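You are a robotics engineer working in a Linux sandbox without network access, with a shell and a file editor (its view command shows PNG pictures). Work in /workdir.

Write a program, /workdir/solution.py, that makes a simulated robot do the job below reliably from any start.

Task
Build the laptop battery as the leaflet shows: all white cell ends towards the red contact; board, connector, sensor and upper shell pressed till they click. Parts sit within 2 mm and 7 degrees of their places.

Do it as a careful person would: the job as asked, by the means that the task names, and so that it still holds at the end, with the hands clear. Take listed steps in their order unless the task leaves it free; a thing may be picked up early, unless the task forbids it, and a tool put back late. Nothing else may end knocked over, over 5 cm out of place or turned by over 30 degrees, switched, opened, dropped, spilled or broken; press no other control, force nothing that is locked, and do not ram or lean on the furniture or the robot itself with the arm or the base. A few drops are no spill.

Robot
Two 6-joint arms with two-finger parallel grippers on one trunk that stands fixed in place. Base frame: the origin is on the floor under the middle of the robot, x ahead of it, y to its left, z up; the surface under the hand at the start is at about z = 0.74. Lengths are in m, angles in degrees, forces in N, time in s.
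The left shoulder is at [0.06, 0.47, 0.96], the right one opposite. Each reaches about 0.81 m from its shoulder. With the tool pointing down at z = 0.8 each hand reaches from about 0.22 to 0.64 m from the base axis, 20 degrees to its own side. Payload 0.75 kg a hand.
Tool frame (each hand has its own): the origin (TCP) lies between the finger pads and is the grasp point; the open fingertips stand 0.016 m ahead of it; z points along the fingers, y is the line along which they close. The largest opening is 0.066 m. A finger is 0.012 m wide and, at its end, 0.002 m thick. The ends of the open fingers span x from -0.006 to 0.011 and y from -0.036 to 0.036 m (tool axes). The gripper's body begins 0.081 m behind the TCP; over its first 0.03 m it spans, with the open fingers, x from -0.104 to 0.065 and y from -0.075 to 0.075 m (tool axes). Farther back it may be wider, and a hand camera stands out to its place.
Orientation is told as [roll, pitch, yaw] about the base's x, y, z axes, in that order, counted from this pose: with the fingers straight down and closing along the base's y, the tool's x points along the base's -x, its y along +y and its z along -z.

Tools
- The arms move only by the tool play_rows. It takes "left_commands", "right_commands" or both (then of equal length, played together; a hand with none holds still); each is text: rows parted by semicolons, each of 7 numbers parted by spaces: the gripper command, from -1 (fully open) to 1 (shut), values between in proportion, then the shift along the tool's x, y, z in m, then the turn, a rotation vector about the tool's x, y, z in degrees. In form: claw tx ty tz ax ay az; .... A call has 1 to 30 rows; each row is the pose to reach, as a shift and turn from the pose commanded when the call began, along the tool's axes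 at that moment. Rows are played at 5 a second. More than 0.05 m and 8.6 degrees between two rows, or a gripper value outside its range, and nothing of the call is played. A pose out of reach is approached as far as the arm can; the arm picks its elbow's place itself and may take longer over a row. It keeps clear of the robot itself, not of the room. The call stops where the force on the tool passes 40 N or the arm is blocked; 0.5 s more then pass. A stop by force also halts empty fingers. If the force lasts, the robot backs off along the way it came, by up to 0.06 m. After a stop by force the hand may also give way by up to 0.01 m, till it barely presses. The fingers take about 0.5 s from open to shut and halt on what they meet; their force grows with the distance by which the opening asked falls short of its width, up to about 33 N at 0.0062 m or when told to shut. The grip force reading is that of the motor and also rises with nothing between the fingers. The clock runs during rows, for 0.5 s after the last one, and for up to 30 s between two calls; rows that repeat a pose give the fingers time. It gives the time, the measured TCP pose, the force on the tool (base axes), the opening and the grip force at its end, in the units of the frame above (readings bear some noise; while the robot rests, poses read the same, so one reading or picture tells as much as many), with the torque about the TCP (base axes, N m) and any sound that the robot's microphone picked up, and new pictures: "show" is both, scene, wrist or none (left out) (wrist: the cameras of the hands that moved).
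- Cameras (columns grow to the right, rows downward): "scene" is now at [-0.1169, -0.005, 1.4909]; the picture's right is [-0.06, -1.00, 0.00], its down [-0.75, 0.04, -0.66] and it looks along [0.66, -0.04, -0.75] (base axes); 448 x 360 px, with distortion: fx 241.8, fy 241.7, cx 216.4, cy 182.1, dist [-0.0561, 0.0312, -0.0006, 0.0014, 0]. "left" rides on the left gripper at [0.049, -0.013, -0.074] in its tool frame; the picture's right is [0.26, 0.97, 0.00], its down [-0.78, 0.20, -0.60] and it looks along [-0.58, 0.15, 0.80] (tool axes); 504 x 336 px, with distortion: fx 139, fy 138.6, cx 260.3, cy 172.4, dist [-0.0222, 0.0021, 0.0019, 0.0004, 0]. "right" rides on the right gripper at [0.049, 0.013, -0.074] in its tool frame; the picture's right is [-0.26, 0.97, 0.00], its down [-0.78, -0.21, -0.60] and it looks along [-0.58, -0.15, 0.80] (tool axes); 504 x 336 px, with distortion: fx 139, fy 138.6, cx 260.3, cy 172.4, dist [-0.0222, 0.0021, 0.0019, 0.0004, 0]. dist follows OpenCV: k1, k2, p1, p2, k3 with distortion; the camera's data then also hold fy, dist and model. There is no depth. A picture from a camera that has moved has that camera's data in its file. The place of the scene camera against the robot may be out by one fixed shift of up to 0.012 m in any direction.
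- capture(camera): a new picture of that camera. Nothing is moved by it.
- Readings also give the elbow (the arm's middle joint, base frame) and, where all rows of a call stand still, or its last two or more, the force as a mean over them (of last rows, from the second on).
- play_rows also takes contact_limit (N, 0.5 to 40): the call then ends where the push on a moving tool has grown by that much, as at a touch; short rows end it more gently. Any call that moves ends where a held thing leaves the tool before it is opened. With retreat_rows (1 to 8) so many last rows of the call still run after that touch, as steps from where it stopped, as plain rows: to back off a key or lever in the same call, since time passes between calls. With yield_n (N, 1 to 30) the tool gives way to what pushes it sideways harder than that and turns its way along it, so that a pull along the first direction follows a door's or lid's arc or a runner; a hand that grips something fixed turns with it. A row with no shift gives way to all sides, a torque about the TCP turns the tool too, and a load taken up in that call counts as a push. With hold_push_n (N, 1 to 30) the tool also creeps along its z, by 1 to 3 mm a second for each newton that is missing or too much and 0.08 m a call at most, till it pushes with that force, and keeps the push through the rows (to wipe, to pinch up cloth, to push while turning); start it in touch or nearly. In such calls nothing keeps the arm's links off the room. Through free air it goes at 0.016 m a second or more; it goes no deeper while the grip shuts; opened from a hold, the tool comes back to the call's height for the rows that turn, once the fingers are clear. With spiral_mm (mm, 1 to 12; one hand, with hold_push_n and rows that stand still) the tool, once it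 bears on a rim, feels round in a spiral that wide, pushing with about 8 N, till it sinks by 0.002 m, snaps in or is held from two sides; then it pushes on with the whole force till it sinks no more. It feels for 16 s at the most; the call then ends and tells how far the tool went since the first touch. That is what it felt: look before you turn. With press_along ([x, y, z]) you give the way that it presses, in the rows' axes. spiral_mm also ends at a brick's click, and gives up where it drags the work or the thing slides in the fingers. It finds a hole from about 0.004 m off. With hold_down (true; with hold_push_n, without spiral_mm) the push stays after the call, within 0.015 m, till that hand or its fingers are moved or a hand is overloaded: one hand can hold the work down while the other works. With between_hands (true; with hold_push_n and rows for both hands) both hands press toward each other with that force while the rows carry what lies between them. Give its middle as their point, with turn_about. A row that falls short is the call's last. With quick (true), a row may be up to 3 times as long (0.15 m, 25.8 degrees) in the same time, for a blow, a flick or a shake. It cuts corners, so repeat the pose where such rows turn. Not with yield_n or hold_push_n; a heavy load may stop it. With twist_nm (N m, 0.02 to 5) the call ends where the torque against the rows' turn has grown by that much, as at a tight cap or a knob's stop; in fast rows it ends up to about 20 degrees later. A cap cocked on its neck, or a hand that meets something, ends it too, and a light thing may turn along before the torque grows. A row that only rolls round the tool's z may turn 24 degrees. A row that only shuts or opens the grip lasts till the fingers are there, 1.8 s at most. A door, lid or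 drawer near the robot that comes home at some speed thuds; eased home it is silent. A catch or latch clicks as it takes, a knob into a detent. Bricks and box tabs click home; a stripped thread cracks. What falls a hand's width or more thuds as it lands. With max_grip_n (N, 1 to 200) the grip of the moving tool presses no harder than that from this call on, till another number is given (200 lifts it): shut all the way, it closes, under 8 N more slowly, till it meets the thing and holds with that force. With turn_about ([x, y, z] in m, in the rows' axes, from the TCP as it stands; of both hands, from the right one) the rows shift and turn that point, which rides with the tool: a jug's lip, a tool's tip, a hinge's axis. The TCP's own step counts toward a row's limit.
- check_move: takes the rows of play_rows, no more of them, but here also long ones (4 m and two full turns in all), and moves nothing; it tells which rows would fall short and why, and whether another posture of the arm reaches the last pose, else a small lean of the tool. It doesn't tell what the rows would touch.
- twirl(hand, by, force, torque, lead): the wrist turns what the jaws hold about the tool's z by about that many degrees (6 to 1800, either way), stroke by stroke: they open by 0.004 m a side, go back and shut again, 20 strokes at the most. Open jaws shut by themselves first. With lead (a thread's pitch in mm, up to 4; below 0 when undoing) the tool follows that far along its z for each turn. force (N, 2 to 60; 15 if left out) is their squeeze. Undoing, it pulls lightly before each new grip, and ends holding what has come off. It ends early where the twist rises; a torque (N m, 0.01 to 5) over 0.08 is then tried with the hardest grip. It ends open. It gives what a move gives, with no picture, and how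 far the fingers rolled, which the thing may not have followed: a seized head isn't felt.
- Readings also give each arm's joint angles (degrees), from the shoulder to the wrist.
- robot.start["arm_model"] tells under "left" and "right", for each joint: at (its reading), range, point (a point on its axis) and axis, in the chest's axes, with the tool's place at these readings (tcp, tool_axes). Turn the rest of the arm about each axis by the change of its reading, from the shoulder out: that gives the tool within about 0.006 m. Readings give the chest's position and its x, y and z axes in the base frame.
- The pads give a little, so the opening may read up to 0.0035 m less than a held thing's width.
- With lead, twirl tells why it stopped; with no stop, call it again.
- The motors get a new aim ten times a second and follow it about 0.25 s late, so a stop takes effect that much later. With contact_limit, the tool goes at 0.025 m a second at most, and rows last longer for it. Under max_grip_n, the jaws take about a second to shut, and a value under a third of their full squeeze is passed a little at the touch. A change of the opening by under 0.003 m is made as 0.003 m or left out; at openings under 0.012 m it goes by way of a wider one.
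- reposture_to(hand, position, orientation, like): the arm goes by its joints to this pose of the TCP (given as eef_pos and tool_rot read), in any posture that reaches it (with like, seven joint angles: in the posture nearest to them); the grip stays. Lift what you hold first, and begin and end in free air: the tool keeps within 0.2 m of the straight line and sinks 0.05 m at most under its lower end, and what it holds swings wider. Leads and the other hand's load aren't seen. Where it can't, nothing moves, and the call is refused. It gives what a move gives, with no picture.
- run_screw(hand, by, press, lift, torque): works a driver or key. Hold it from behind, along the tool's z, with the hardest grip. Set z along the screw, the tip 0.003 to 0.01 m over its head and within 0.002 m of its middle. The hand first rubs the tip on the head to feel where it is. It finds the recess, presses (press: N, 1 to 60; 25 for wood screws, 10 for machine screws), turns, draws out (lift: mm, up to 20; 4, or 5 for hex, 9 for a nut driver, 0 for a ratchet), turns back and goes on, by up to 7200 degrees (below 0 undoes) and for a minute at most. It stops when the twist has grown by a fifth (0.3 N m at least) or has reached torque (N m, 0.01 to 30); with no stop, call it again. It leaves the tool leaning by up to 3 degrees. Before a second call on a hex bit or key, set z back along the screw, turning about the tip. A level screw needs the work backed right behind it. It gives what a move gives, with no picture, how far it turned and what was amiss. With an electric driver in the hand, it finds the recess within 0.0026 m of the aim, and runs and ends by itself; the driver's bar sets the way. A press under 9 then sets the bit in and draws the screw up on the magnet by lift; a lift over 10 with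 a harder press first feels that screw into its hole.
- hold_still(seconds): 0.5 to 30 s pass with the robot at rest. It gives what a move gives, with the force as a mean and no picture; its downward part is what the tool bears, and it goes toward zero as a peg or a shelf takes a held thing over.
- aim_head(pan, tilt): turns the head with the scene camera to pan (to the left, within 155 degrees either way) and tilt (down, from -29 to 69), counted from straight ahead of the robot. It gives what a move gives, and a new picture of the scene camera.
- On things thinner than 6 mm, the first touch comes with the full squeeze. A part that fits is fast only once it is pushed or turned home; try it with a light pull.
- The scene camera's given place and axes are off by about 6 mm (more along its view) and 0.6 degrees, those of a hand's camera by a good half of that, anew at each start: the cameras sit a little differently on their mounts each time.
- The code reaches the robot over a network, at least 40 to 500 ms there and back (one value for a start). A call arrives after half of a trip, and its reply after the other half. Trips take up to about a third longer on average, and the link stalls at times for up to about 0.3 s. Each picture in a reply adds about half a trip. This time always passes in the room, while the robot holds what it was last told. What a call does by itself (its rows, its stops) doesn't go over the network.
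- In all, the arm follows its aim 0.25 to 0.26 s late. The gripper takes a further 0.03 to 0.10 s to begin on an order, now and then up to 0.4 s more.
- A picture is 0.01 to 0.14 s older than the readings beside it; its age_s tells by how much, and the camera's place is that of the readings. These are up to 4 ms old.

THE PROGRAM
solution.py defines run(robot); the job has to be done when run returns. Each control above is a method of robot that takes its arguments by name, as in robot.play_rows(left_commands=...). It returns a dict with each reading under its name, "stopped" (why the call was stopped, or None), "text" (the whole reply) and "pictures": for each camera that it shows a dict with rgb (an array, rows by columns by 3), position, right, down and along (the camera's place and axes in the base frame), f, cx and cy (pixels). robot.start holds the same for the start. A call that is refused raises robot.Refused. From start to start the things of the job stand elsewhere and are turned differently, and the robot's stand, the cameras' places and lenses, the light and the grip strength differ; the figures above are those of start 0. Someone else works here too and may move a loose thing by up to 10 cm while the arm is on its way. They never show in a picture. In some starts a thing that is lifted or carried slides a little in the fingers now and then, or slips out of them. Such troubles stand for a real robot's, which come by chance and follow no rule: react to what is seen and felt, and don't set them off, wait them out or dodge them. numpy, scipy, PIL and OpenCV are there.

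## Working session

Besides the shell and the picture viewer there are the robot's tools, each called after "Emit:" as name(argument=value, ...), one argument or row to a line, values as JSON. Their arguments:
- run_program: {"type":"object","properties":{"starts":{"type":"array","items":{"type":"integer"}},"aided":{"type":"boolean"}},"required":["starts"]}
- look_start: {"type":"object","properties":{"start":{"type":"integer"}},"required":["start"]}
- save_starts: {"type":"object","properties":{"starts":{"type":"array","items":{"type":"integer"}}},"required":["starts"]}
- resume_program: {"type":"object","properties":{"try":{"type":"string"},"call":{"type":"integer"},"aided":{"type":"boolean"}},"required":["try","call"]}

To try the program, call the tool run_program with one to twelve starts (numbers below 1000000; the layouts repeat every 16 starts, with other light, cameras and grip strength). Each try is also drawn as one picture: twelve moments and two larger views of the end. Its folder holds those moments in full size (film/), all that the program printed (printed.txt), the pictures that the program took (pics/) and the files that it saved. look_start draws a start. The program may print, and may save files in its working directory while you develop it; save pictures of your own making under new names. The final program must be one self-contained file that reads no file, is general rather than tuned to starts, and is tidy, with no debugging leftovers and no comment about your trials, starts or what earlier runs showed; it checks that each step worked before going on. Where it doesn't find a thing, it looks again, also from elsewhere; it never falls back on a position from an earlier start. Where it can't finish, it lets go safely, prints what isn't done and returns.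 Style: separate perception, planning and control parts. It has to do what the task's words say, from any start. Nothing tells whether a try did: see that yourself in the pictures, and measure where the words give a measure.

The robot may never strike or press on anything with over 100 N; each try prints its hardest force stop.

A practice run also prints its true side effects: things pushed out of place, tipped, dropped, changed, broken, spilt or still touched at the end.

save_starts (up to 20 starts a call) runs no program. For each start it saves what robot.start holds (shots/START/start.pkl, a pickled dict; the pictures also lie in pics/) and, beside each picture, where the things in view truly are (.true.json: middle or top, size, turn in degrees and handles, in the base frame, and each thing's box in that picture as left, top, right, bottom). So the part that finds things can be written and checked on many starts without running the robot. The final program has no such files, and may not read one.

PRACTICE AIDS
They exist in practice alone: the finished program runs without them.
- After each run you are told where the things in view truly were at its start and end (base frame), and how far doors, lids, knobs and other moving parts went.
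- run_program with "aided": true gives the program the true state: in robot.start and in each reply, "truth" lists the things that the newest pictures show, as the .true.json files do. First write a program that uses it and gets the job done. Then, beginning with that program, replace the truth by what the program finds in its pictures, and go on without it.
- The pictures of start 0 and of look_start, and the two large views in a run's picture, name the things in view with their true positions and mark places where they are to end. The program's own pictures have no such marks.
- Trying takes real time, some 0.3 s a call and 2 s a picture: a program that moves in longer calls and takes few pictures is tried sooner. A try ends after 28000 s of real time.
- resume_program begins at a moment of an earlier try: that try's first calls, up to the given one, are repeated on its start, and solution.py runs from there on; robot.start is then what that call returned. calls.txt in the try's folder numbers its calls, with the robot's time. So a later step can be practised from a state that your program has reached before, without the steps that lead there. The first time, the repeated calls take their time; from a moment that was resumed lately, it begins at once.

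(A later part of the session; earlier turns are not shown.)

```bash
cd /workdir && cat src/d_find.py src/e_kin.py src/g_arm.py
```

```text
# ======================================================================================
# Perception: what is known of the things on the table
# ======================================================================================

class Part:
    """One part: loose, held by an arm, or seated in the lower shell."""

    def __init__(self, kind, T):
        self.kind, self.lying = kind, T
        self.holder = self.in_hand = self.width = None
        self.place, self.clicked, self.confirmed, self.failed = None, False, False, []
        self.twins, self.evidence = kind.twins, np.zeros(len(kind.twins))

    @property
    def pose(self):
        return self.holder.tool @ self.in_hand if self.holder else self.lying

    def at_rest(self):
        """Its pose, kept out of the table; contacts and the upper shell never lie askew."""
        kind, T = self.kind, self.lying
        if kind in (*CONTACTS, LID):
            up = T[:3, np.abs(T[2, :3]).argmax()]
            T = about(shift(T[:3, 3]), to_vector(swing(up * np.sign(up[2]), Z))) @ T
        low = T[2, 3] - (kind.half[0] if kind is CELL else kind.half[np.abs(T[2, :3]).argmax()])
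        return shift(max(TABLE_Z - low, 0) * Z) @ T

    def reframe(self, spin):
        """Give the part other axes, as one of its symmetries allows."""
        self.lying = self.lying @ spin
        if self.holder:
            self.in_hand = self.in_hand @ spin

    def grasped(self, arm, width):
        """The shutting fingers bring the part in line with themselves."""
        T = inv(arm.tool) @ self.lying
        axes = T[:3, :3]
        if self.kind is CELL:
            across = unit(Y - axes[:, 1] * axes[1, 1])
        else:
            across = axes[:, np.abs(axes[1]).argmax()]
        T = about(shift(T[:3, 3]), to_vector(swing(across * np.sign(across[1]), Y))) @ T
        T[1, 3] = 0
        self.holder, self.in_hand, self.width, self.confirmed = arm, T, width, True

    def released(self):
        self.lying, self.holder = self.pose, None


def calibrate_camera(arm, views):
    """Find how the camera truly sits on the hand, from the fingers in its pictures."""
    def sight(view):
        return view, lambda x: fingers(view.pose @ inv(arm.mount @ from_vector(x)), view.gap), ()

    fit = Fit([sight(view) for view in views], [3, 3, 9, 0.35, 0.35, 0.35]).search().search((1.6, 0.8), 300).refine()
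    trace_fit("mount " + arm.side, fit)  #dev
    arm.mount = arm.mount @ from_vector(fit.x)


class Bench:
    """The lower shell in its nest, which all positions are told against, the parts and the rest."""

    def __init__(self):
        self.shell, self.play, self.clutter = None, np.zeros(3), None
        self.parts, self.decoys, self.last_seen = [], [], {}

    def seat(self, place):
        return self.shell @ place

    def nest(self, play):
        return self.shell @ from_vector([play[0], play[1], 0, 0, 0, play[2]])

    def solids(self, but=None):
        return [(SHELL_SOLID, self.shell)] + [(part.kind.solid, part.lying) for part in self.parts
                                              if part is not but and not part.holder]

    def around(self, view, but=None):
        """The bodies that may hide something in a hand's picture, or lie behind it."""
        return view.hand + [(part.kind.shape, part.pose) for part in self.parts if part is not but]

    def remote(self, kind, points):
        """How unlikely it is for a part to be at some points: far from the shell or from where it was."""
        def beyond(spot, radius):
            return (np.linalg.norm((points - spot)[..., :2], axis=-1) - radius).clip(0) / 200

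        lost = [beyond(spot, 120).clip(max=0.3) for spot in self.last_seen.get(kind, [])]
        return beyond(self.shell[:3, 3], 370) + (np.min(lost, 0) if lost else 0)

    def take_stock(self, views, kinds, fallen):
        """Find the parts that are missing in the list; things that were mistaken for one count less."""
        survey = Survey(views, [(SHELL_SOLID, self.shell)] + [(part.kind.shape, part.pose) for part in self.parts])
        for kind in kinds:
            known = [part.pose for part in self.parts if part.kind is kind]
            missing = len(kind.places) - len(known)
            if missing:
                found = [(score - 0.25 * sum(k is kind and distance(T, D)[0] < 15 for k, D in self.decoys), T)
                         for score, T in survey.find(kind, missing + 5, kind.rests + kind.falls * fallen,
                                                     functools.partial(self.remote, kind))
                         if all(distance(T, K)[0] > 12 for K in known)]
                found.sort(key=lambda one: -one[0])
                note("found", kind.name, [(round(s, 2), *T[:2, 3].round()) for s, T in found])  #dev
                for score, T in found[:missing]:
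                    if score > 0.1:
                        self.parts.append(Part(kind, T))
                        self.parts[-1].confirmed = not fallen
        self.clutter = self.clutter or survey.clutter(self.solids())

    def register(self, view, wide=False):
        """Correct an arm's calibration by the shell and its nest in one of its pictures."""
        arm = view.arm
        tool, doubt = arm.place(view).tool, arm.calibration.doubt()

        def place(x):
            back = about(tool, -doubt @ x[:6])
            return [(SHELL, back @ self.shell), (NEST, back @ self.nest(self.play + x[6:]))]

        fit = Fit([(view, place, self.around(view))], [1] * 6 + [0.3, 0.3, 0.1], reach=330.0 if wide else 240.0)
        if wide:
            fit.search((6.0, 3.0, 1.6), 4000)
        fit.search((1.6, 0.8), 300).refine()
        trace_fit("shell " + arm.side, fit)  #dev
        if fit.agreement < 0.2 or fit.length < 300:
            return False
        found = np.linalg.solve(doubt, to_vector(inv(from_vector(-doubt @ fit.x[:6]))))
        floor = np.linalg.inv(doubt) * 0.05
        covariance = np.linalg.inv(np.eye(6) + np.linalg.inv(4 * fit.covariance[:6, :6] + floor @ floor.T))
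        arm.calibration.learn(found, covariance)
        self.play = (self.play + fit.x[6:]).clip(-1.5, 1.5)
        arm.place(view)
        return True

    def follow(self, part, views, spread, bodies, tag):
        """Fit bodies(x, twin), of which the first is the part, and weigh which way round it is.
        Gives the part's pose, and whether the last picture bears it out."""
        def fitted(twin, x=None):
            sights = [(view, lambda x: bodies(x, twin), self.around(view, part) + [(SHELL, self.shell)])
                      for view in views]
            fit = Fit(sights, spread, x)
            (fit.search(swarm=600) if x is None else fit).refine()
            body, *beside = bodies(fit.x, twin)
            evidence, share = likeness(views[-1], body, beside + sights[-1][2], 0.7) or (0.0, 0.0)
            if part.kind is CONNECTOR:
                evidence = pins_seen(views[-1], body[1], beside + sights[-1][2])
            return fit, body[1], evidence, share

        fits = [fitted(UPRIGHT)]
        fits += [fitted(twin, fits[0][0].x) for twin in part.twins[1:]]
        evidence = part.evidence + [evidence for _, _, evidence, _ in fits]
        order = np.argsort(-evidence, kind="stable")
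        fit, T, _, share = fits[order[0]]
        trace_fit("%s %s" % (tag, part.kind.name), fit, "share %.2f" % share, evidence - evidence.max())  #dev
        seen = share > 0.2 or fit.agreement > 0.38
        T, seen = trace_case(self, part, views, spread, bodies, tag, T, seen)  #dev
        if seen or part.holder:
            order = order[evidence[order] > evidence.max() - 150]
            part.twins, part.evidence = inv(part.twins[order[0]]) @ part.twins[order], evidence[order]
        return T, seen

    def locate(self, part, views, spread):
        """Fit a part that lies free to pictures of it."""
        start = part.at_rest()
        if part.kind in (*CONTACTS, LID):
            spread = np.minimum(spread, (20, 20, 2.5, 1, 1, 20))

        def bodies(x, twin):
            return [(part.kind.shape, about(shift(start[:3, 3]), x) @ start @ twin)]

        T, seen = self.follow(part, views, spread, bodies, "lying")
        if seen:
            part.lying = T
            part.lying = part.at_rest()
        return seen

    def locate_held(self, part, view, spread):
        """Fit the way in which a part sits in the fingers; the spread is told at their tips."""
        start = part.in_hand

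        def bodies(x, twin):
            return [(part.kind.shape, view.tool @ about(TIP, x) @ start @ twin)]

        part.in_hand = inv(view.tool) @ self.follow(part, [view], spread, bodies, "held")[0]

    def locate_offered(self, part, views, spread):
        """Where the taking arm, by its own calibration, sees a part that the other hand holds."""
        start = part.lying

        def bodies(x, twin):
            T = about(shift(start[:3, 3]), x[:6]) @ start
            return [(part.kind.shape, T @ twin)] + fingers(T @ inv(about(TIP, x[6:]) @ part.in_hand), part.holder.gap + 1)

        part.lying = self.follow(part, views, np.r_[spread, 0.7, 0.3, 0.7, 2, 2, 1], bodies, "offered")[0]
        part.in_hand = part.in_hand @ min(part.kind.twins, key=lambda twin: distance(start @ twin, part.lying)[1])

    def lose(self, part):
        """Strike a part from the list: it is not where it was thought to be."""
        if part.holder or part.confirmed:
            self.last_seen.setdefault(part.kind, []).insert(0, part.pose[:3, 3])
        self.decoys += [] if part.holder else [(part.kind, part.lying)]
        self.parts.remove(part)
        part.holder = None

    def offset(self, part, place):
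        """How far the ends of a part are from where they belong: aside, along and up."""
        seat = self.seat(place)
        ends = np.outer((-1, 1), part.kind.half[1] * Y)
        offsets = [apply(inv(seat) @ part.pose @ spin, ends) - ends for spin in part.kind.alike[:2]]
        return min(offsets, key=np.linalg.norm)
# ======================================================================================
# Kinematics, and where the tool truly is
# ======================================================================================

class Chain:
    """Kinematics of one arm. The joints are waist, shoulder, elbow, forearm roll, wrist
    pitch and wrist roll; all functions take stacks of postures or poses."""

    UPPER, FORE, HAND = np.array([59.5, 0.0, 300.0]), 300.0, 200.0
    LOW = np.array([-170, -100, 24, -170, 10, -171])
    HIGH = np.array([170, 69.3, 148, 170, 122, 171])
    WEIGHT = np.array([1, 2, 1, 1, 1, 1])
    STIFFNESS = np.array([0.75, 4.6, 4.0, 0.18, 0.65, 0.18])  # N m for each degree

    def __init__(self, shoulder):
        self.shoulder = np.asarray(shoulder, float)

    @staticmethod
    def spin(axis, angles):
        c, s = np.cos(np.radians(angles)), np.sin(np.radians(angles))
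        i, j = (axis + 1) % 3, (axis + 2) % 3
        R = np.zeros(np.shape(angles) + (3, 3))
        R[..., axis, axis], R[..., i, i], R[..., j, j], R[..., j, i], R[..., i, j] = 1, c, c, s, -s
        return R

    def forward(self, q):
        q = np.moveaxis(np.asarray(q, float), -1, 0)
        waist = self.spin(2, q[0])
        fore = waist @ self.spin(1, q[1] + q[2])
        R = fore @ self.spin(2, q[3]) @ self.spin(1, q[4]) @ self.spin(2, q[5])
        T = np.zeros(R.shape[:-2] + (4, 4))
        T[..., :3, :3], T[..., 3, 3] = R, 1
        T[..., :3, 3] = (self.shoulder + waist @ self.spin(1, q[1]) @ self.UPPER
                         + self.FORE * fore[..., 2] + self.HAND * R[..., 2])
        return T

    def inverse(self, T):
        """Postures for tool poses. A pose beyond the reach gives an elbow below its range."""
        R = T[..., :3, :3]
        x, y, z = np.moveaxis(T[..., :3, 3] - self.HAND * R[..., 2] - self.shoulder, -1, 0)
        upper, offset = np.linalg.norm(self.UPPER), np.arctan2(self.UPPER[0], self.UPPER[2])
        cos = ((x * x + y * y + z * z - upper ** 2 - self.FORE ** 2) / (2 * upper * self.FORE)).clip(-1, 1)
        bend = np.arccos(cos)
        lift = np.arctan2(np.hypot(x, y), z) - np.arctan2(self.FORE * np.sin(bend), upper + self.FORE * cos)
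        waist, shoulder, elbow = np.degrees([np.arctan2(y, x), lift - offset, bend + offset])
        M = np.swapaxes(self.spin(2, waist) @ self.spin(1, shoulder + elbow), -1, -2) @ R
        wrist = np.degrees([np.arctan2(M[..., 1, 2], M[..., 0, 2]), np.arccos(M[..., 2, 2].clip(-1, 1)),
                            np.arctan2(M[..., 2, 1], -M[..., 2, 0])])
        return np.stack([waist, shoulder, elbow, *wrist], -1)

    def give(self, q, force):
        """How far the joints give way when the fingertips push with a force."""
        tips = (self.forward(q + 0.01 * np.r_[np.zeros((1, 6)), np.eye(6)]) @ TIP)[:, :3, 3]
        return (tips[1:] - tips[0]) / np.radians(0.01) / 1000 @ force / self.STIFFNESS

    def margin(self, q):
        """Degrees that are left to the nearest joint limit; those of the shoulder count double."""
        return (np.minimum(q - self.LOW, self.HIGH - q) * self.WEIGHT).min(-1)

    def limited(self, q):
        return np.clip(q, self.LOW - 3 / self.WEIGHT, self.HIGH + 2 / self.WEIGHT ** 2)


class Calibration:
    """A Kalman filter for how the true tool pose differs from the read one: joint offsets, a
    shift of the shoulder and of the tool, sag, and a rest that holds only near one posture."""

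    LASTING = np.array([1.4, 0.4, 0.5, 3.0, 2.5, 2.5, 10.0, 10.0, 3.0, 1.0, 0.7, 1.0, 0.4, 0.4, 0.5])
    LOCAL = np.array([0.7, 0.7, 0.7, 0.3, 0.3, 0.3])

    def __init__(self, chain):
        self.chain, self.q = chain, np.zeros(6)
        self.x = np.zeros(21)
        self.P = np.diag(np.r_[self.LASTING, self.LOCAL] ** 2)

    @staticmethod
    def offsets(q, x):
        upper, fore, hand = np.sin(np.radians([q[..., 1], q[..., 1] + q[..., 2], q[..., 1] + q[..., 2] + q[..., 4]]))
        load = np.stack([0 * fore, 0.6 * (upper + fore) - 1, fore - 1, 0 * fore, hand, 0 * fore], -1)
        return x[:6] + load * x[[12, 12, 13, 13, 14, 14]]

    def tool(self, q, x=None):
        """The true tool pose at these joint readings."""
        x = self.x if x is None else x
        return shift(x[6:9]) @ self.chain.forward(q + self.offsets(q, x)) @ shift(x[9:12]) @ from_vector(x[15:])

    def posture(self, T):
        """The joint readings at which the tool truly has that pose."""
        x = self.x
        q = self.chain.inverse(shift(-x[6:9]) @ T @ inv(shift(x[9:12]) @ from_vector(x[15:])))
        return q - self.offsets(q - self.offsets(q, x), x)

    def margin(self, T):
        return self.chain.margin(self.posture(T))

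    def move_to(self, q):
        keep = np.r_[np.ones(15), np.full(6, np.exp(-np.linalg.norm((q - self.q) / [20, 20, 30, 60, 60, 90])))]
        self.q, self.x = q, self.x * keep
        self.P = self.P * np.outer(keep, keep) + np.diag(np.r_[np.zeros(15), self.LOCAL ** 2] * (1 - keep ** 2))

    def jacobian(self):
        back = inv(self.tool(self.q))
        return np.array([to_vector(back @ self.tool(self.q, self.x + 0.01 * e)) for e in np.eye(21)]).T * 100

    def doubt(self):
        """A matrix that turns six unit normal numbers into an error of the tool pose."""
        J = self.jacobian()
        return np.linalg.cholesky(J @ self.P @ J.T + np.eye(6) * 0.02 ** 2)

    def learn(self, found, covariance):
        """Take in what a picture told about those six numbers."""
        gain = self.P @ self.jacobian().T @ np.linalg.inv(self.doubt()).T
        self.x = self.x + gain @ found
        self.P = self.P - gain @ (np.eye(6) - covariance) @ gain.T


class Lag:
    """A Kalman filter for how far each joint rests from its command: it sags under the arm's
    weight, and friction holds it back against the way that it last went."""

    USUAL = np.array([[0, 0, 0.08, 0], [0, -1.0, 0.15, 0.85], [0, -0.4, 0.2, 0.2],
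                      [0, 0, 0.12, 0], [0, -0.1, 0.23, 0], [0, 0, 0.14, 0]])
    DOUBT = np.array([[0.1, 0, 0.1, 0], [0.2, 0.7, 0.1, 0.3], [0.2, 0.4, 0.1, 0.15],
                      [0.1, 0, 0.1, 0], [0.2, 0.3, 0.1, 0], [0.1, 0, 0.1, 0]])

    def __init__(self):
        self.x, self.P = self.USUAL.copy(), self.DOUBT[:, None] ** 2 * np.eye(4)

    @staticmethod
    def terms(q, way):
        upper, fore, hand = np.sin(np.radians([q[1] + 11, q[1] + q[2], q[1] + q[2] + q[4]]))
        load = np.array([0, 0.7 * upper + 0.3 * fore, fore, 0, hand, 0])
        return np.c_[np.ones(6), load, way, way * load]

    def expected(self, q, way):
        return (self.terms(q, way) * self.x).sum(1)

    def learn(self, q, way, lag, travelled):
        self.P = self.P + np.diag([1, 0, 0.05, 0]) * (0.07 ** 2 + 0.1 ** 2 * min(travelled / 20, 1))
        terms = self.terms(q, way)
        spread = np.einsum("jab,jb->ja", self.P, terms)
        gain = spread / ((spread * terms).sum(1, keepdims=True) + 0.15 ** 2)
        self.x = self.x + gain * np.clip(lag - self.expected(q, way), -1, 1)[:, None]
        self.P = self.P - gain[:, :, None] * spread[:, None]
# ======================================================================================
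# Control of one arm
# ======================================================================================

class Trouble(Exception):
    """A step did not go as planned."""


class Arm:
    """Moves one arm so that its tool truly gets where it is wanted, and takes its pictures."""

    def __init__(self, robot, side):
        self.robot, self.side, self.sign = robot, side, 1 if side == "left" else -1
        shoulder = np.add(robot.start["chest position"], robot.start["arm_model"][side]["point"][1])
        self.chain = Chain(1000 * shoulder)
        self.calibration, self.lag = Calibration(self.chain), Lag()
        self.way, self.opening, self.command = np.zeros(6), OPEN, None
        self.gain, self.clicks = 1.0, 0
        self.read(robot.start)
        self.mount = inv(self.told) @ View(robot.start["pictures"][side]).told

    def read(self, reply):
        turned = Rotation.from_euler("xyz", reply[self.side + "_tool_rot"], degrees=True).as_matrix()
        self.told = pose(turned, 1000 * np.array(reply[self.side + "_eef_pos"])) @ DOWN
        self.q = self.chain.inverse(self.told)
        self.gap = 1000 * reply[self.side + "_finger_gap"]
        self.force = np.linalg.norm(reply[self.side + "_wrist_force"])
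        self.calibration.move_to(self.q)
        self.reply = reply

    @property
    def tool(self):
        return self.calibration.tool(self.q)

    def solids(self):
        return fingers(self.tool, self.gap) + [(BODY, self.tool)]

    def anchor(self):
        """Rows count from the commanded pose, which is known only after a move to a given pose."""
        q = self.q + self.lag.expected(self.q, np.zeros(6))
        self.command, self.way = self.chain.forward(self.chain.limited(q)), np.zeros(6)
        angles = Rotation.from_matrix((self.command @ DOWN)[:3, :3]).as_euler("xyz", degrees=True)
        self.read(self.robot.reposture_to(hand=self.side, position=self.command[:3, 3] / 1000, orientation=angles,
                                          like=self.reply[self.side + "_joint angles"]))

    def commands(self, postures):
        """Commanded poses, near enough to each other, that make up for sag and friction."""
        poses, last = [self.command], self.q
        for q in postures:
            self.way = np.where(abs(q - last) > 0.04, np.sign(q - last), self.way)
            goal = self.chain.limited(q + self.lag.expected(q, self.way))
            poses += between(poses[-1], self.chain.forward(goal), 48, 8.4)
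            last = q
        return poses[1:]

    def run(self, postures, rest=1, free=True, show=False):
        """Pass through joint postures. In free air, the rest of the lag is learnt."""
        if self.command is None:
            self.anchor()
        start, poses = self.q, self.commands(postures)
        poses += [poses[-1] if poses else self.command] * (rest + show)
        while poses:
            steps = [to_vector(inv(self.command) @ T) for T in poses[:20]]
            rows = ";".join("%.4f %.6f %.6f %.6f %.4f %.4f %.4f" % (1 - 2 * self.opening / OPEN, *v[:3] / 1000, *v[3:])
                            for v in steps)
            self.command, poses = poses[len(steps) - 1], poses[len(steps):]
            extra = {"show": "wrist"} if show and not poses else {}
            reply = self.robot.play_rows(**{self.side + "_commands": rows}, **extra)
            self.read(reply)
            trace_call(self, free)  #dev
            self.clicks += bool(re.search("heard.*(snap|click)", reply["text"]))
            if reply["stopped"]:
                self.command = None
                raise Trouble("the %s arm was stopped" % self.side)
        if free and len(postures):
            self.lag.learn(self.q, self.way, self.chain.inverse(self.command) - self.q, abs(self.q - start).max())
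        return self.view() if show else None

    def view(self):
        picture = self.reply["pictures"].get(self.side) or self.robot.capture(camera=self.side)["pictures"][self.side]
        view = View(picture, self.gain)
        view.arm, view.q, view.gap = self, self.q, self.gap
        trace_view(view)  #dev
        return self.place(view)

    def place(self, view):
        """Give one of this arm's pictures its pose, by what is now known of the arm."""
        self.calibration.move_to(view.q)
        view.tool = self.calibration.tool(view.q)
        view.pose = view.tool @ self.mount
        return view

    def move(self, goal, step=30.0, **how):
        return self.run(self.calibration.posture(np.array(between(self.tool, goal, step))), **how)

    def bear(self, goal, force, rows=2, **how):
        """Aim for a pose and, as far as something is in the way, push on it with a force."""
        q = self.calibration.posture(goal)
        start = self.q if self.command is None else self.chain.inverse(self.command) - self.lag.expected(self.q, self.way)
        end = q + self.chain.give(q, force)
        return self.run(start + np.linspace(0, 1, rows + 1)[1:, None] * (end - start), free=False, **how)

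    def relax(self):
        """Stay in place and push on nothing."""
        self.way = np.zeros(6)
        self.run([self.q], free=False)

    def miss(self, goal, point=TIP):
        """From where a point of the tool is to where it would be at the goal."""
        return (goal @ point)[:3, 3] - (self.tool @ point)[:3, 3]

    def settle(self, goal, tolerance=0.8, point=TIP, tries=4):
        """The joints stick and slip, so a pose is approached again until it is met."""
        for _ in range(tries):
            if np.linalg.norm(self.miss(goal, point) / tolerance) < 1:
                return
            self.move(goal)

    def grip(self, opening, rest=3, show=False):
        self.opening = opening
        return self.run([], rest, show=show)
```

```bash
cd /workdir && cat src/f_plan.py
```

```text
# ======================================================================================
# Planning: grasps, room for the hand, and ways through the air
# ======================================================================================

FINGER_POINTS = np.array([(x, y, z) for z in (16, 13, 10, 6, 1, -6, -16, -32, -55)
                          for x in np.linspace(max(-2.1 - 0.37 * (16 - z), -25.6), 7.8 + 0.22 * (16 - z), 3)
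                          for y in (0.1 + 0.102 * (16 - z), 1.5 + 0.44 * (16 - max(z, -38)))])
BODY = Shape().box((-104, 68), (-75, 75), (-125, -79), BLACK).box((-45, 45), (-45, 45), (-240, -111), BLACK)
BODY_POINTS = np.array([(x, y, -79) for x in np.linspace(-104, 68, 8) for y in np.linspace(-75, 75, 7)]
                       + [(x, y, -125) for x in (-104, -18, 68) for y in (-75, 0, 75)]
                       + [(x, y, z) for x in (-45, 45) for y in (-45, 45) for z in (-170, -240)])


def finger_cloud(openings):
    """The points of both fingers, for each opening."""
    one = FINGER_POINTS + np.multiply.outer(np.asarray(openings, float) / 2, Y)[..., None, :]
    return np.concatenate([one, one * [1, -1, 1]], -2)


def hand_cloud(opening):
    return np.r_[finger_cloud(opening), BODY_POINTS]


def clearance(points, solids):
    """The least distance of each set of points from (shape, pose) solids, up to 30 mm."""
    flat = points.reshape(-1, 3)
    least = np.full(len(flat), 30.0)
    for shape, T in solids:
        corners = apply(T, np.concatenate(shape.corners))
        near = np.flatnonzero(flat[:, 2] < corners[:, 2].max() + 30)
        near = near[((flat[near] > corners.min(0) - 30) & (flat[near] < corners.max(0) + 30)).all(1)]
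        if len(near):
            least[near] = np.minimum(least[near], shape.clearance(apply(inv(T), flat[near])))
    return least.reshape(points.shape[:-1]).min(-1)


def pointing(tip, yaw=0.0, lean=0.0, towards=0.0):
    """The tool pose with the fingertips at a place, pointing down and, by lean, towards a heading."""
    return shift(tip) @ turn(Z, towards) @ turn(Y, -lean) @ turn(Z, yaw - towards) @ DOWN @ inv(TIP)


def drawn_back(tool, way):
    return tool @ shift(0, 0, -way)


def spread_for(width):
    """The opening with which fingers come to a part of that width."""
    return np.minimum(width + 12, OPEN)


def loosened(kind, width):
    """The opening with which fingers leave a part."""
    return np.minimum(width + (4 if kind is CELL else 9), OPEN)


def hands_apart(tool, width, tools, widths):
    """How much room a hand leaves each of some others on one part, while either is open."""
    room = np.full(len(tools), np.inf)
    for opening, openings in (width, spread_for(widths)), (spread_for(width), widths):
        theirs, mine = inv(tool) @ tools, inv(tools) @ tool
        bodies = np.minimum(BODY.clearance(apply(theirs, BODY_POINTS)), BODY.clearance(apply(mine, BODY_POINTS)))
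        room = np.minimum(room, bodies.min(1) / 3 - 3)
        for points, gap in ((apply(theirs, finger_cloud(openings)), opening),
                            (apply(mine, finger_cloud(opening)), openings[:, None])):
            room = np.minimum(room, BODY.clearance(points).min(1) - 6)
            points[..., 1] = np.abs(points[..., 1]) - gap / 2
            room = np.minimum(room, FINGERS[1].clearance(points).min(1))
    return room


class Grasp(collections.namedtuple("Grasp", "arm tool width in_air", defaults=[False])):
    """An arm's hold on a part: the tool's pose in the part's frame, the width in the fingers,
    and whether the part is taken from the other hand or from the table."""


class Grasps:
    """All ways to hold a kind of part, with a cost for being off the middle or aslant."""

    def __init__(self, kind):
        half, found = kind.half, []
        for close, entry, side in itertools.product(range(3), range(3), (-1, 1)):
            if close == entry or half[close] > 29 or (kind in (CELL, LID) and (close, entry, side) != (0, 2, 1)):
                continue
            along = 3 - close - entry
            last = half[along] - 5
            offsets = np.linspace(-last, last, 2 * int(last / 12) + 3)
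            across, normal = np.eye(3)[close], side * np.eye(3)[entry]
            for lean, offset, flip in itertools.product(range(-40, 41, 10), offsets, (-1, 1)):
                corner = 5 * abs(np.sin(np.radians(lean)))
                depth = min({CELL: 12.0, LID: 9.0}.get(kind, 7.0), 2 * half[entry] - corner)
                ahead = apply(turn(across, lean), -normal)
                tip = normal * (half[entry] - depth) + offset * np.eye(3)[along]
                axes = np.c_[np.cross(flip * across, ahead), flip * across, ahead]
                cost = (lean / (35 if half[entry] > 4 else 25)) ** 2 + 2 * (offset / (half[along] + 15)) ** 2
                found.append((pose(axes, tip) @ inv(TIP), 2 * half[close], cost))
        self.tools, self.widths, self.costs = map(np.array, zip(*found))
        self.spun = kind.alike[:, None] @ self.tools

    def passing(self, tool, width):
        """For each grasp: the cost of taking the part over with it from a hand that holds it so,
        and the tool pose for that."""
        spun = self.spun[::1 + len(self.spun) // 20]
        apart = np.degrees(np.arccos((spun[..., :3, 2] @ tool[:3, 2]).clip(-1, 1)))
        able = (apart > 65) & (apart < 135) & (np.linalg.norm((spun @ TIP - tool @ TIP)[..., :3, 3], axis=-1) > 5)
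        room = np.zeros(able.shape)
        room[able] = hands_apart(tool, width, spun[able], np.broadcast_to(self.widths, able.shape)[able])
        cost = np.where(room > 1, 2 / room.clip(1, 6) + ((apart - 95) / 50) ** 2, np.inf)
        return cost.min(0), spun[cost.argmin(0), np.arange(len(self.tools))]

    def cost_like(self, tool):
        return self.costs[np.linalg.norm((self.spun - tool)[..., :3, :] / (1, 1, 1, 30), axis=(2, 3)).min(0).argmin()]

    @functools.lru_cache(maxsize=None)
    def passing_from(self, index):
        return self.passing(self.tools[index], self.widths[index])


GRASPS = {kind: Grasps(kind) for kind in KINDS}


class Entry:
    """The way of a part into its seat with one end, the toe, ahead of the other, the heel."""

    State = collections.namedtuple("State", "toe heel back across")

    def __init__(self, kind, seat, end):
        self.kind, self.seat, self.end = kind, seat, end
        self.toe, self.heel = (shift(0, side * kind.half[1], -kind.half[2]) for side in (end, -end))
        self.rise = 2 * kind.half[1] * np.sin(np.radians(kind.tilt))
        self.ahead, self.aside = end * seat[:3, 1], seat[:3, 0]
        self.last = 8.0 if kind is CELL else 0.0

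    def pose(self, height, tilt=0.0, back=0.0, across=0.0, yaw=0.0):
        """The part with its toe that far over, behind and beside its place, and a share of the tilt."""
        tilted = about(self.toe, [0, 0, 0, -self.end * tilt * self.kind.tilt, 0, 0])
        return self.seat @ shift(across, -self.end * back, height) @ tilted @ turn(Z, yaw)

    def state(self, T):
        toe, heel = ((inv(self.seat @ point) @ T @ point)[:3, 3] for point in (self.toe, self.heel))
        return self.State(toe[2], heel[2], -self.end * toe[1], toe[0])


class Planner:
    """Plans within what the bench knows."""

    HAND_OVER, STOPOVER, FEW = 2.0, 2.0, 14

    def __init__(self, bench, arms):
        self.bench, self.arms = bench, arms

    def other(self, arm):
        return self.arms[1] if arm is self.arms[0] else self.arms[0]

    def stand_cost(self, arm, tools, openings, but=None):
        """What it costs to have the tool at a stack of poses; infinite where it cannot be."""
        cost, able = np.full(tools.shape[:-2], np.inf), tools[..., 2, 2] < -0.66
        margin = np.zeros(able.shape)
        margin[able] = np.minimum(arm.calibration.margin(tools[able]),
                                  arm.calibration.margin(drawn_back(tools[able], 35)) + 1)
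        able &= margin > 2.5
        if able.any():
            solids, chosen = self.bench.solids(but), tools[able]
            tips, body = apply(chosen, finger_cloud(np.broadcast_to(openings, able.shape)[able])), apply(chosen, BODY_POINTS)
            beside = clearance(tips, solids)
            over = np.minimum(clearance(body, solids), body[..., 2].min(1) - TABLE_Z)
            depth = self.bench.clutter.depth(body) if self.bench.clutter else 0
            cost[able] = np.where((tips[..., 2].min(1) > TABLE_Z - 3) & (beside > 0.2) & (over > 6),
                                  2 / (1 + np.abs(beside)) ** 2 + 8 / over.clip(1) + 4 / margin[able]
                                  + 3 * (1 + chosen[:, 2, 2]) + 0.1 * depth, np.inf)
        return cost

    def pick_costs(self, arm, part, but=None):
        """For each symmetry and grasp; a grasp like one that has failed costs more."""
        grasps = GRASPS[part.kind]
        tools = part.lying @ grasps.spun
        cost = self.stand_cost(arm, tools, spread_for(grasps.widths), but or part) + grasps.costs
        for failed in part.failed:
            cost += 2 * np.exp(-np.linalg.norm((tools - failed)[..., :3, :] / (0.6, 0.6, 0.6, 20), axis=(2, 3)))
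        return cost

    def place_costs(self, arm, part, place, tools, widths):
        """For each end that may lead, each symmetry and each of the tool poses."""
        kind, costs = part.kind, []
        tools = np.where((widths < 2 * kind.half[0] + 1)[:, None, None], kind.alike[:, None] @ tools, np.eye(4))
        entries = [Entry(kind, self.bench.seat(place), end) for end in (1, -1)]
        home = self.stand_cost(arm, entries[0].pose(entries[0].last) @ tools, loosened(kind, widths), part)
        for entry in entries:
            costs.append(np.full(home.shape, np.inf))
            able = np.isfinite(home)
            leading = entry.pose(max(kind.mouth - entry.rise, 0), 1, 1.5) @ tools[able]
            costs[-1][able] = 0.6 * home[able] + 0.4 * self.stand_cost(
                arm, leading, np.broadcast_to(widths, able.shape)[able], part)
        return np.array(costs)

    def entry(self, part, place):
        """The cost, the symmetry and the way for putting a part in as it is held; or None."""
        costs = self.place_costs(part.holder, part, place, inv(part.in_hand)[None], np.array([part.width]))[..., 0]
        end, spin = np.unravel_index(costs.argmin(), costs.shape)
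        if np.isfinite(costs.min()):
            return costs.min(), inv(part.kind.alike[spin]), Entry(part.kind, self.bench.seat(place), (1, -1)[end])

    def holds(self, part, place):
        """The least cost of bringing a part to its place, and the series of grasps for that: it may
        change hands twice in the air, or be set down once. If it is held, that grasp is the first."""
        grasps, plans, starts = GRASPS[part.kind], [(np.inf, None)], []
        ends = {arm: self.place_costs(arm, part, place, grasps.tools, grasps.widths).min((0, 1)) + 2 * grasps.costs
                for arm in self.arms}
        if part.holder:
            held, direct = Grasp(part.holder, inv(part.in_hand), part.width), self.entry(part, place)
            starts.append((0.0, held, UPRIGHT, lambda: grasps.passing(held.tool, held.width)))
            plans += [(direct[0] + 2 * grasps.cost_like(held.tool), [held])] if direct else []
        for arm in () if part.holder else self.arms:
            costs = self.pick_costs(arm, part)
            spins, costs = part.kind.alike[costs.argmin(0)], costs.min(0)
            for k in {*self.cheapest(costs), *self.cheapest(costs + ends[arm])[:1]}:
                grasp = Grasp(arm, spins[k] @ grasps.tools[k], grasps.widths[k])
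                starts.append((costs[k], grasp, spins[k], functools.partial(grasps.passing_from, k)))
                plans.append((costs[k] + ends[arm][k], [grasp]))
        best = min(plans, key=lambda plan: plan[0])
        starts.sort(key=lambda start: start[0])
        for start in starts:
            best = self.by_hand_over(part, ends, best, *start)
        for (start, grasp, *_), arm in itertools.product(starts[:4], self.arms):
            for k in self.cheapest(ends[arm])[:2]:
                cost, second = start + self.STOPOVER + ends[arm][k], Grasp(arm, grasps.tools[k], grasps.widths[k])
                if cost + 1 < best[0]:
                    best = min(best, (cost + self.stopover(part, grasp, second)[0], [grasp, second]), key=lambda plan: plan[0])
        return best

    def by_hand_over(self, part, ends, best, start, grasp, spin, passing):
        """The best plan so far, or a better one in which the other hand takes over from that grasp."""
        grasps, giver, taker, start = GRASPS[part.kind], grasp.arm, self.other(grasp.arm), start + self.HAND_OVER
        if start + min(ends[taker].min(), self.HAND_OVER + ends[giver].min()) >= best[0]:
            return best
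        onward, tools = passing()
        options = [(start + (onward + ends[taker])[k], k, None) for k in self.cheapest(onward + ends[taker])[:3]]
        for last in self.cheapest(ends[giver]) if part.kind not in (CELL, LID) else ():
            rest = start + self.HAND_OVER + ends[giver][last]
            if rest < best[0]:
                via = onward + grasps.costs + grasps.passing_from(last)[0]
                options += [(rest + via[k], k, last) for k in self.cheapest(via)[:2]]
        for cost, k, last in sorted(options, key=lambda option: option[0]):
            series = [grasp, Grasp(taker, spin @ tools[k], grasps.widths[k], True)]
            series += [] if last is None else [Grasp(giver, spin @ grasps.tools[last], grasps.widths[last], True)]
            if cost < best[0] and all(self.meeting(*pair) is not None for pair in zip(series, series[1:])):
                return cost, series
        return best

    def cheapest(self, costs):
        order = np.argsort(costs)[:self.FEW]
        return order[np.isfinite(costs[order])].tolist()

    def trial_poses(self):
        chance, poses = np.random.default_rng(0), np.tile(np.eye(4), (20000, 1, 1))
        poses[:, :3, :3] = Rotation.random(len(poses), chance).as_matrix()
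        poses[:, :3, 3] = chance.uniform((330, -50, 830), (420, 50, 980), (len(poses), 3))
        return poses

    def meeting(self, giving, taking):
        """A pose in the air for a part, at which both hands can hold it; or None."""
        poses = self.trial_poses
        for grasp in giving, taking:
            ahead = poses[:, :3, :3] @ grasp.tool[:3, 2]
            poses = poses[(ahead[:, 2] < -0.2) & (ahead[:, 1] * grasp.arm.sign < -0.3)]
        cost = 0.008 * poses[:, 2, 3]
        for grasp in giving, taking:
            tools, calibration = poses @ grasp.tool, grasp.arm.calibration
            margin = np.minimum(calibration.margin(tools), calibration.margin(drawn_back(tools, 60)))
            able = (margin > 6) & (apply(tools, BODY_POINTS[[0, 6, 49, 55, 56, 58, 62, 64]])[..., 2].min(1) > TABLE_Z + 50)
            cost += np.where(able, 10 / margin.clip(1) + (1 + tools[:, 2, 2]) ** 2 + np.abs(tools[:, 0, 2] - 0.2), np.inf)
        return poses[cost.argmin()] if np.isfinite(cost).any() else None

    def room_for(self, part, poses):
        """How much bare table there is round a part at each of some poses."""
        points = apply(poses, part.kind.cloud)
        return np.minimum(self.bench.clutter.at(self.bench.clutter.room, points).min(1),
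                          clearance(points, self.bench.solids(part)))

    def stopover(self, part, giving, taking=None):
        """The cost and the pose of a place on the table where a hand can set a part down: upright,
        if it is to be taken again with a given grasp, else on whichever side is the lowest."""
        kind, chance = part.kind, np.random.default_rng(0)
        sides = kind.alike if taking or kind is CELL else [UPRIGHT, FACE_UP, FACE_DOWN, *(turn(X, a) for a in (90, 180, 270))]
        side = min(sides, key=lambda side: (side @ giving.tool)[2, 2])
        poses = np.tile(np.eye(4), (8000, 1, 1))
        poses[:, :3, :3] = Chain.spin(2, chance.uniform(-180, 180, len(poses)))
        poses[:, :2, 3] = chance.uniform((270, -300), (640, 300), (len(poses), 2))
        poses[:, 2, 3] = TABLE_Z + (kind.half[2] if kind is CELL else np.abs(side[2, :3]) @ kind.half)
        holds = [giving._replace(tool=side @ giving.tool)] + [taking] * bool(taking)
        for arm, tool, *_ in holds:
            poses = poses[arm.calibration.margin(poses @ tool) > 4]
        room = self.room_for(part, poses @ side) if len(poses) else np.zeros(0)
        poses, room = poses[room > 8][:300], room[room > 8][:300]
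        cost = 8 / room + sum(self.stand_cost(arm, poses @ tool, spread_for(width), part) for arm, tool, width, _ in holds)
        return (cost.min(), poses[cost.argmin()] @ side) if len(poses) else (np.inf, None)

    def touch(self, points, but=None, yaws=range(0, 360, 45), arms=None):
        """The cost, the arm and the tool pose for pressing shut fingers on the first of some points
        and on to the others."""
        tools = np.array([pointing(points[0], yaw, lean, towards) for yaw in yaws
                          for lean, towards in [(0, 0), *itertools.product((8, 16, 24, 32, 40), range(-90, 91, 30))]])
        costs = np.array([np.mean([self.stand_cost(arm, shift(point - points[0] + 3 * Z) @ tools, 0.0, but)
                                   for point in points], 0) for arm in arms or self.arms])
        arm, k = np.unravel_index(costs.argmin(), costs.shape)
        return costs.min(), (arms or self.arms)[arm], tools[k]

    def pull(self, part):
        """The arm, the tool pose and the way for drawing a part nearer by its top; or None."""
        start, options = part.lying, []
        for angle, length in itertools.product(range(90, 271, 15), (35, 55, 80)):
            way = length * turn(Z, angle)[:3, 0]
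            room = self.room_for(part, np.array([shift(k * way) @ start for k in (0.5, 1)])).min()
            moved = Part(part.kind, shift(way) @ start)
            cost = min(self.pick_costs(arm, moved, part).min() for arm in self.arms)
            options.append((min(cost, 14 - length / 40) + 0.5 * max(12 - room, 0) + length / 100, way))
        way = min(options, key=lambda option: option[0])[1]
        top = np.abs(start[2, :3]) @ part.kind.half * Z
        options = []
        for share in np.linspace(-0.8, 0.8, 5):
            point = apply(start, share * part.kind.half * Y) + top
            cost, arm, tool = self.touch([point, point + way], part)
            options.append((cost + 3 * abs(share) - share * start[:3, 1] @ unit(way), arm, tool, way))
        cost, *plan = min(options, key=lambda option: option[0])
        return plan if np.isfinite(cost) else None

    def sights(self, arm, seed):
        """Five poses from which a hand sees much of the lower shell, in postures as unlike as may be."""
        chance, shell = np.random.default_rng(seed), self.bench.shell
        tools = np.array([pointing(shell[:3, 3] + (x, arm.sign * y, z), *angles) for x, y, z, *angles in
                          chance.uniform((-90, 0, 55, -180, 0, -180), (30, 170, 90, 180, 30, 180), (2000, 6))])
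        tools = tools[np.isfinite(self.stand_cost(arm, tools, OPEN))]
        seen = apply(inv(tools) @ shell, [(x, y, 10) for x in (-25, 25) for y in np.linspace(-110, 110, 12)])
        seen = ((abs(seen[..., 0] - 57) < 53) & (abs(seen[..., 1]) < 130)).sum(1)
        tools = tools[seen >= np.percentile(seen, 70)]
        q = arm.calibration.posture(tools) * [2, 2, 1, 2, 2, 0.6]
        chosen = [abs(q[:, 3:] - [0, 140, 0]).sum(1).argmin()]
        for _ in range(4):
            chosen.append(np.linalg.norm(q[:, None] - q[chosen], axis=2).min(1).argmax())
        return tools[sorted(chosen, key=lambda k: q[k, 5])]

    def closer_sights(self, arm, spot):
        """Up to three poses, low and well apart, from which a hand sees the table round a spot."""
        chance, spot, chosen = np.random.default_rng(len(self.bench.decoys)), np.r_[spot[:2], TABLE_Z], []
        tools = np.array([pointing(spot + offset, *angles) for offset, angles in zip(
            chance.uniform((-110, -110, 70), (70, 110, 120), (1000, 3)), chance.uniform((-180, 0, -180), (180, 30, 180), (1000, 3)))])
        aim = apply(inv(tools), spot[None])[:, 0]
        cost = (self.stand_cost(arm, tools, OPEN) + np.hypot(aim[:, 0] - 55, aim[:, 1]) / 20
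                + self.bench.clutter.depth(apply(tools, hand_cloud(OPEN))) + abs(arm.calibration.posture(tools)[:, 5]) / 90)
        while len(chosen) < 3 and cost.min() < 9:
            chosen.append(tools[cost.argmin()])
            cost[np.linalg.norm(tools[:, :2, 3] - chosen[-1][:2, 3], axis=1) < 70] = np.inf
        return chosen

    def route(self, arm, goal):
        """Joint postures from where the arm is to a pose, on the lowest way that clears everything."""
        ends = arm.q, arm.calibration.posture(goal)
        held = [part for part in self.bench.parts if part.holder is arm]
        cloud = np.concatenate([hand_cloud(arm.opening)] + [apply(part.in_hand, part.kind.cloud) for part in held])
        other, best = self.other(arm), None
        for height in (0, 70, 110, 160, 220) if self.bench.clutter else (100,):
            vias = [ends[0], *(self.raised(arm, q, height) for q in ends), ends[1]]
            path = np.concatenate([self.joint_steps(arm, a, b) for a, b in zip(vias, vias[1:]) if a is not b])
            if not self.bench.clutter:
                return path
            points = apply(arm.calibration.tool(np.r_[[ends[0]], path]), cloud)
            room = np.min([clearance(points, self.bench.solids() + other.solids()), points[..., 2].min(1) - TABLE_Z,
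                           30 - self.bench.clutter.depth(points)], 0)
            tips = points[:, 0]
            way = [np.linalg.norm(tips - tips[k], axis=1) for k in (0, -1)]
            wanted = np.min([np.full(len(room), 28), room[0] - 3 + 0.2 * way[0], room[-1] - 3 + 0.2 * way[1]], 0)
            lack = (wanted - room).max()
            if lack <= 0:
                return path
            if best is None or lack < best[0] - 1:
                best = lack, path
        return best[1]

    @staticmethod
    def raised(arm, q, height):
        """The posture with the fingertips at least that high over the table."""
        tool = arm.calibration.tool(q)
        lift = TABLE_Z + height - (tool @ TIP)[2, 3]
        if lift <= 0:
            return q
        inward = unit((arm.chain.shoulder - tool[:3, 3]) * (1, 1, 0))
        tools = np.array([shift(lift * Z + way * inward) @ tool for way in range(0, 100, 5)])
        return arm.calibration.posture(tools[arm.calibration.margin(tools).clip(max=4).argmax()]).clip(Chain.LOW, Chain.HIGH)

    @staticmethod
    def joint_steps(arm, a, b):
        sweep = arm.chain.forward(a + np.linspace(0, 1, 13)[:, None] * (b - a))
        length, angle = np.sum([distance(A, B) for A, B in zip(sweep, sweep[1:])], 0)
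        count = int(max(length / 36, angle / 7.5)) + 1
        return a + np.linspace(0, 1, count + 1)[1:, None] * (b - a)
```

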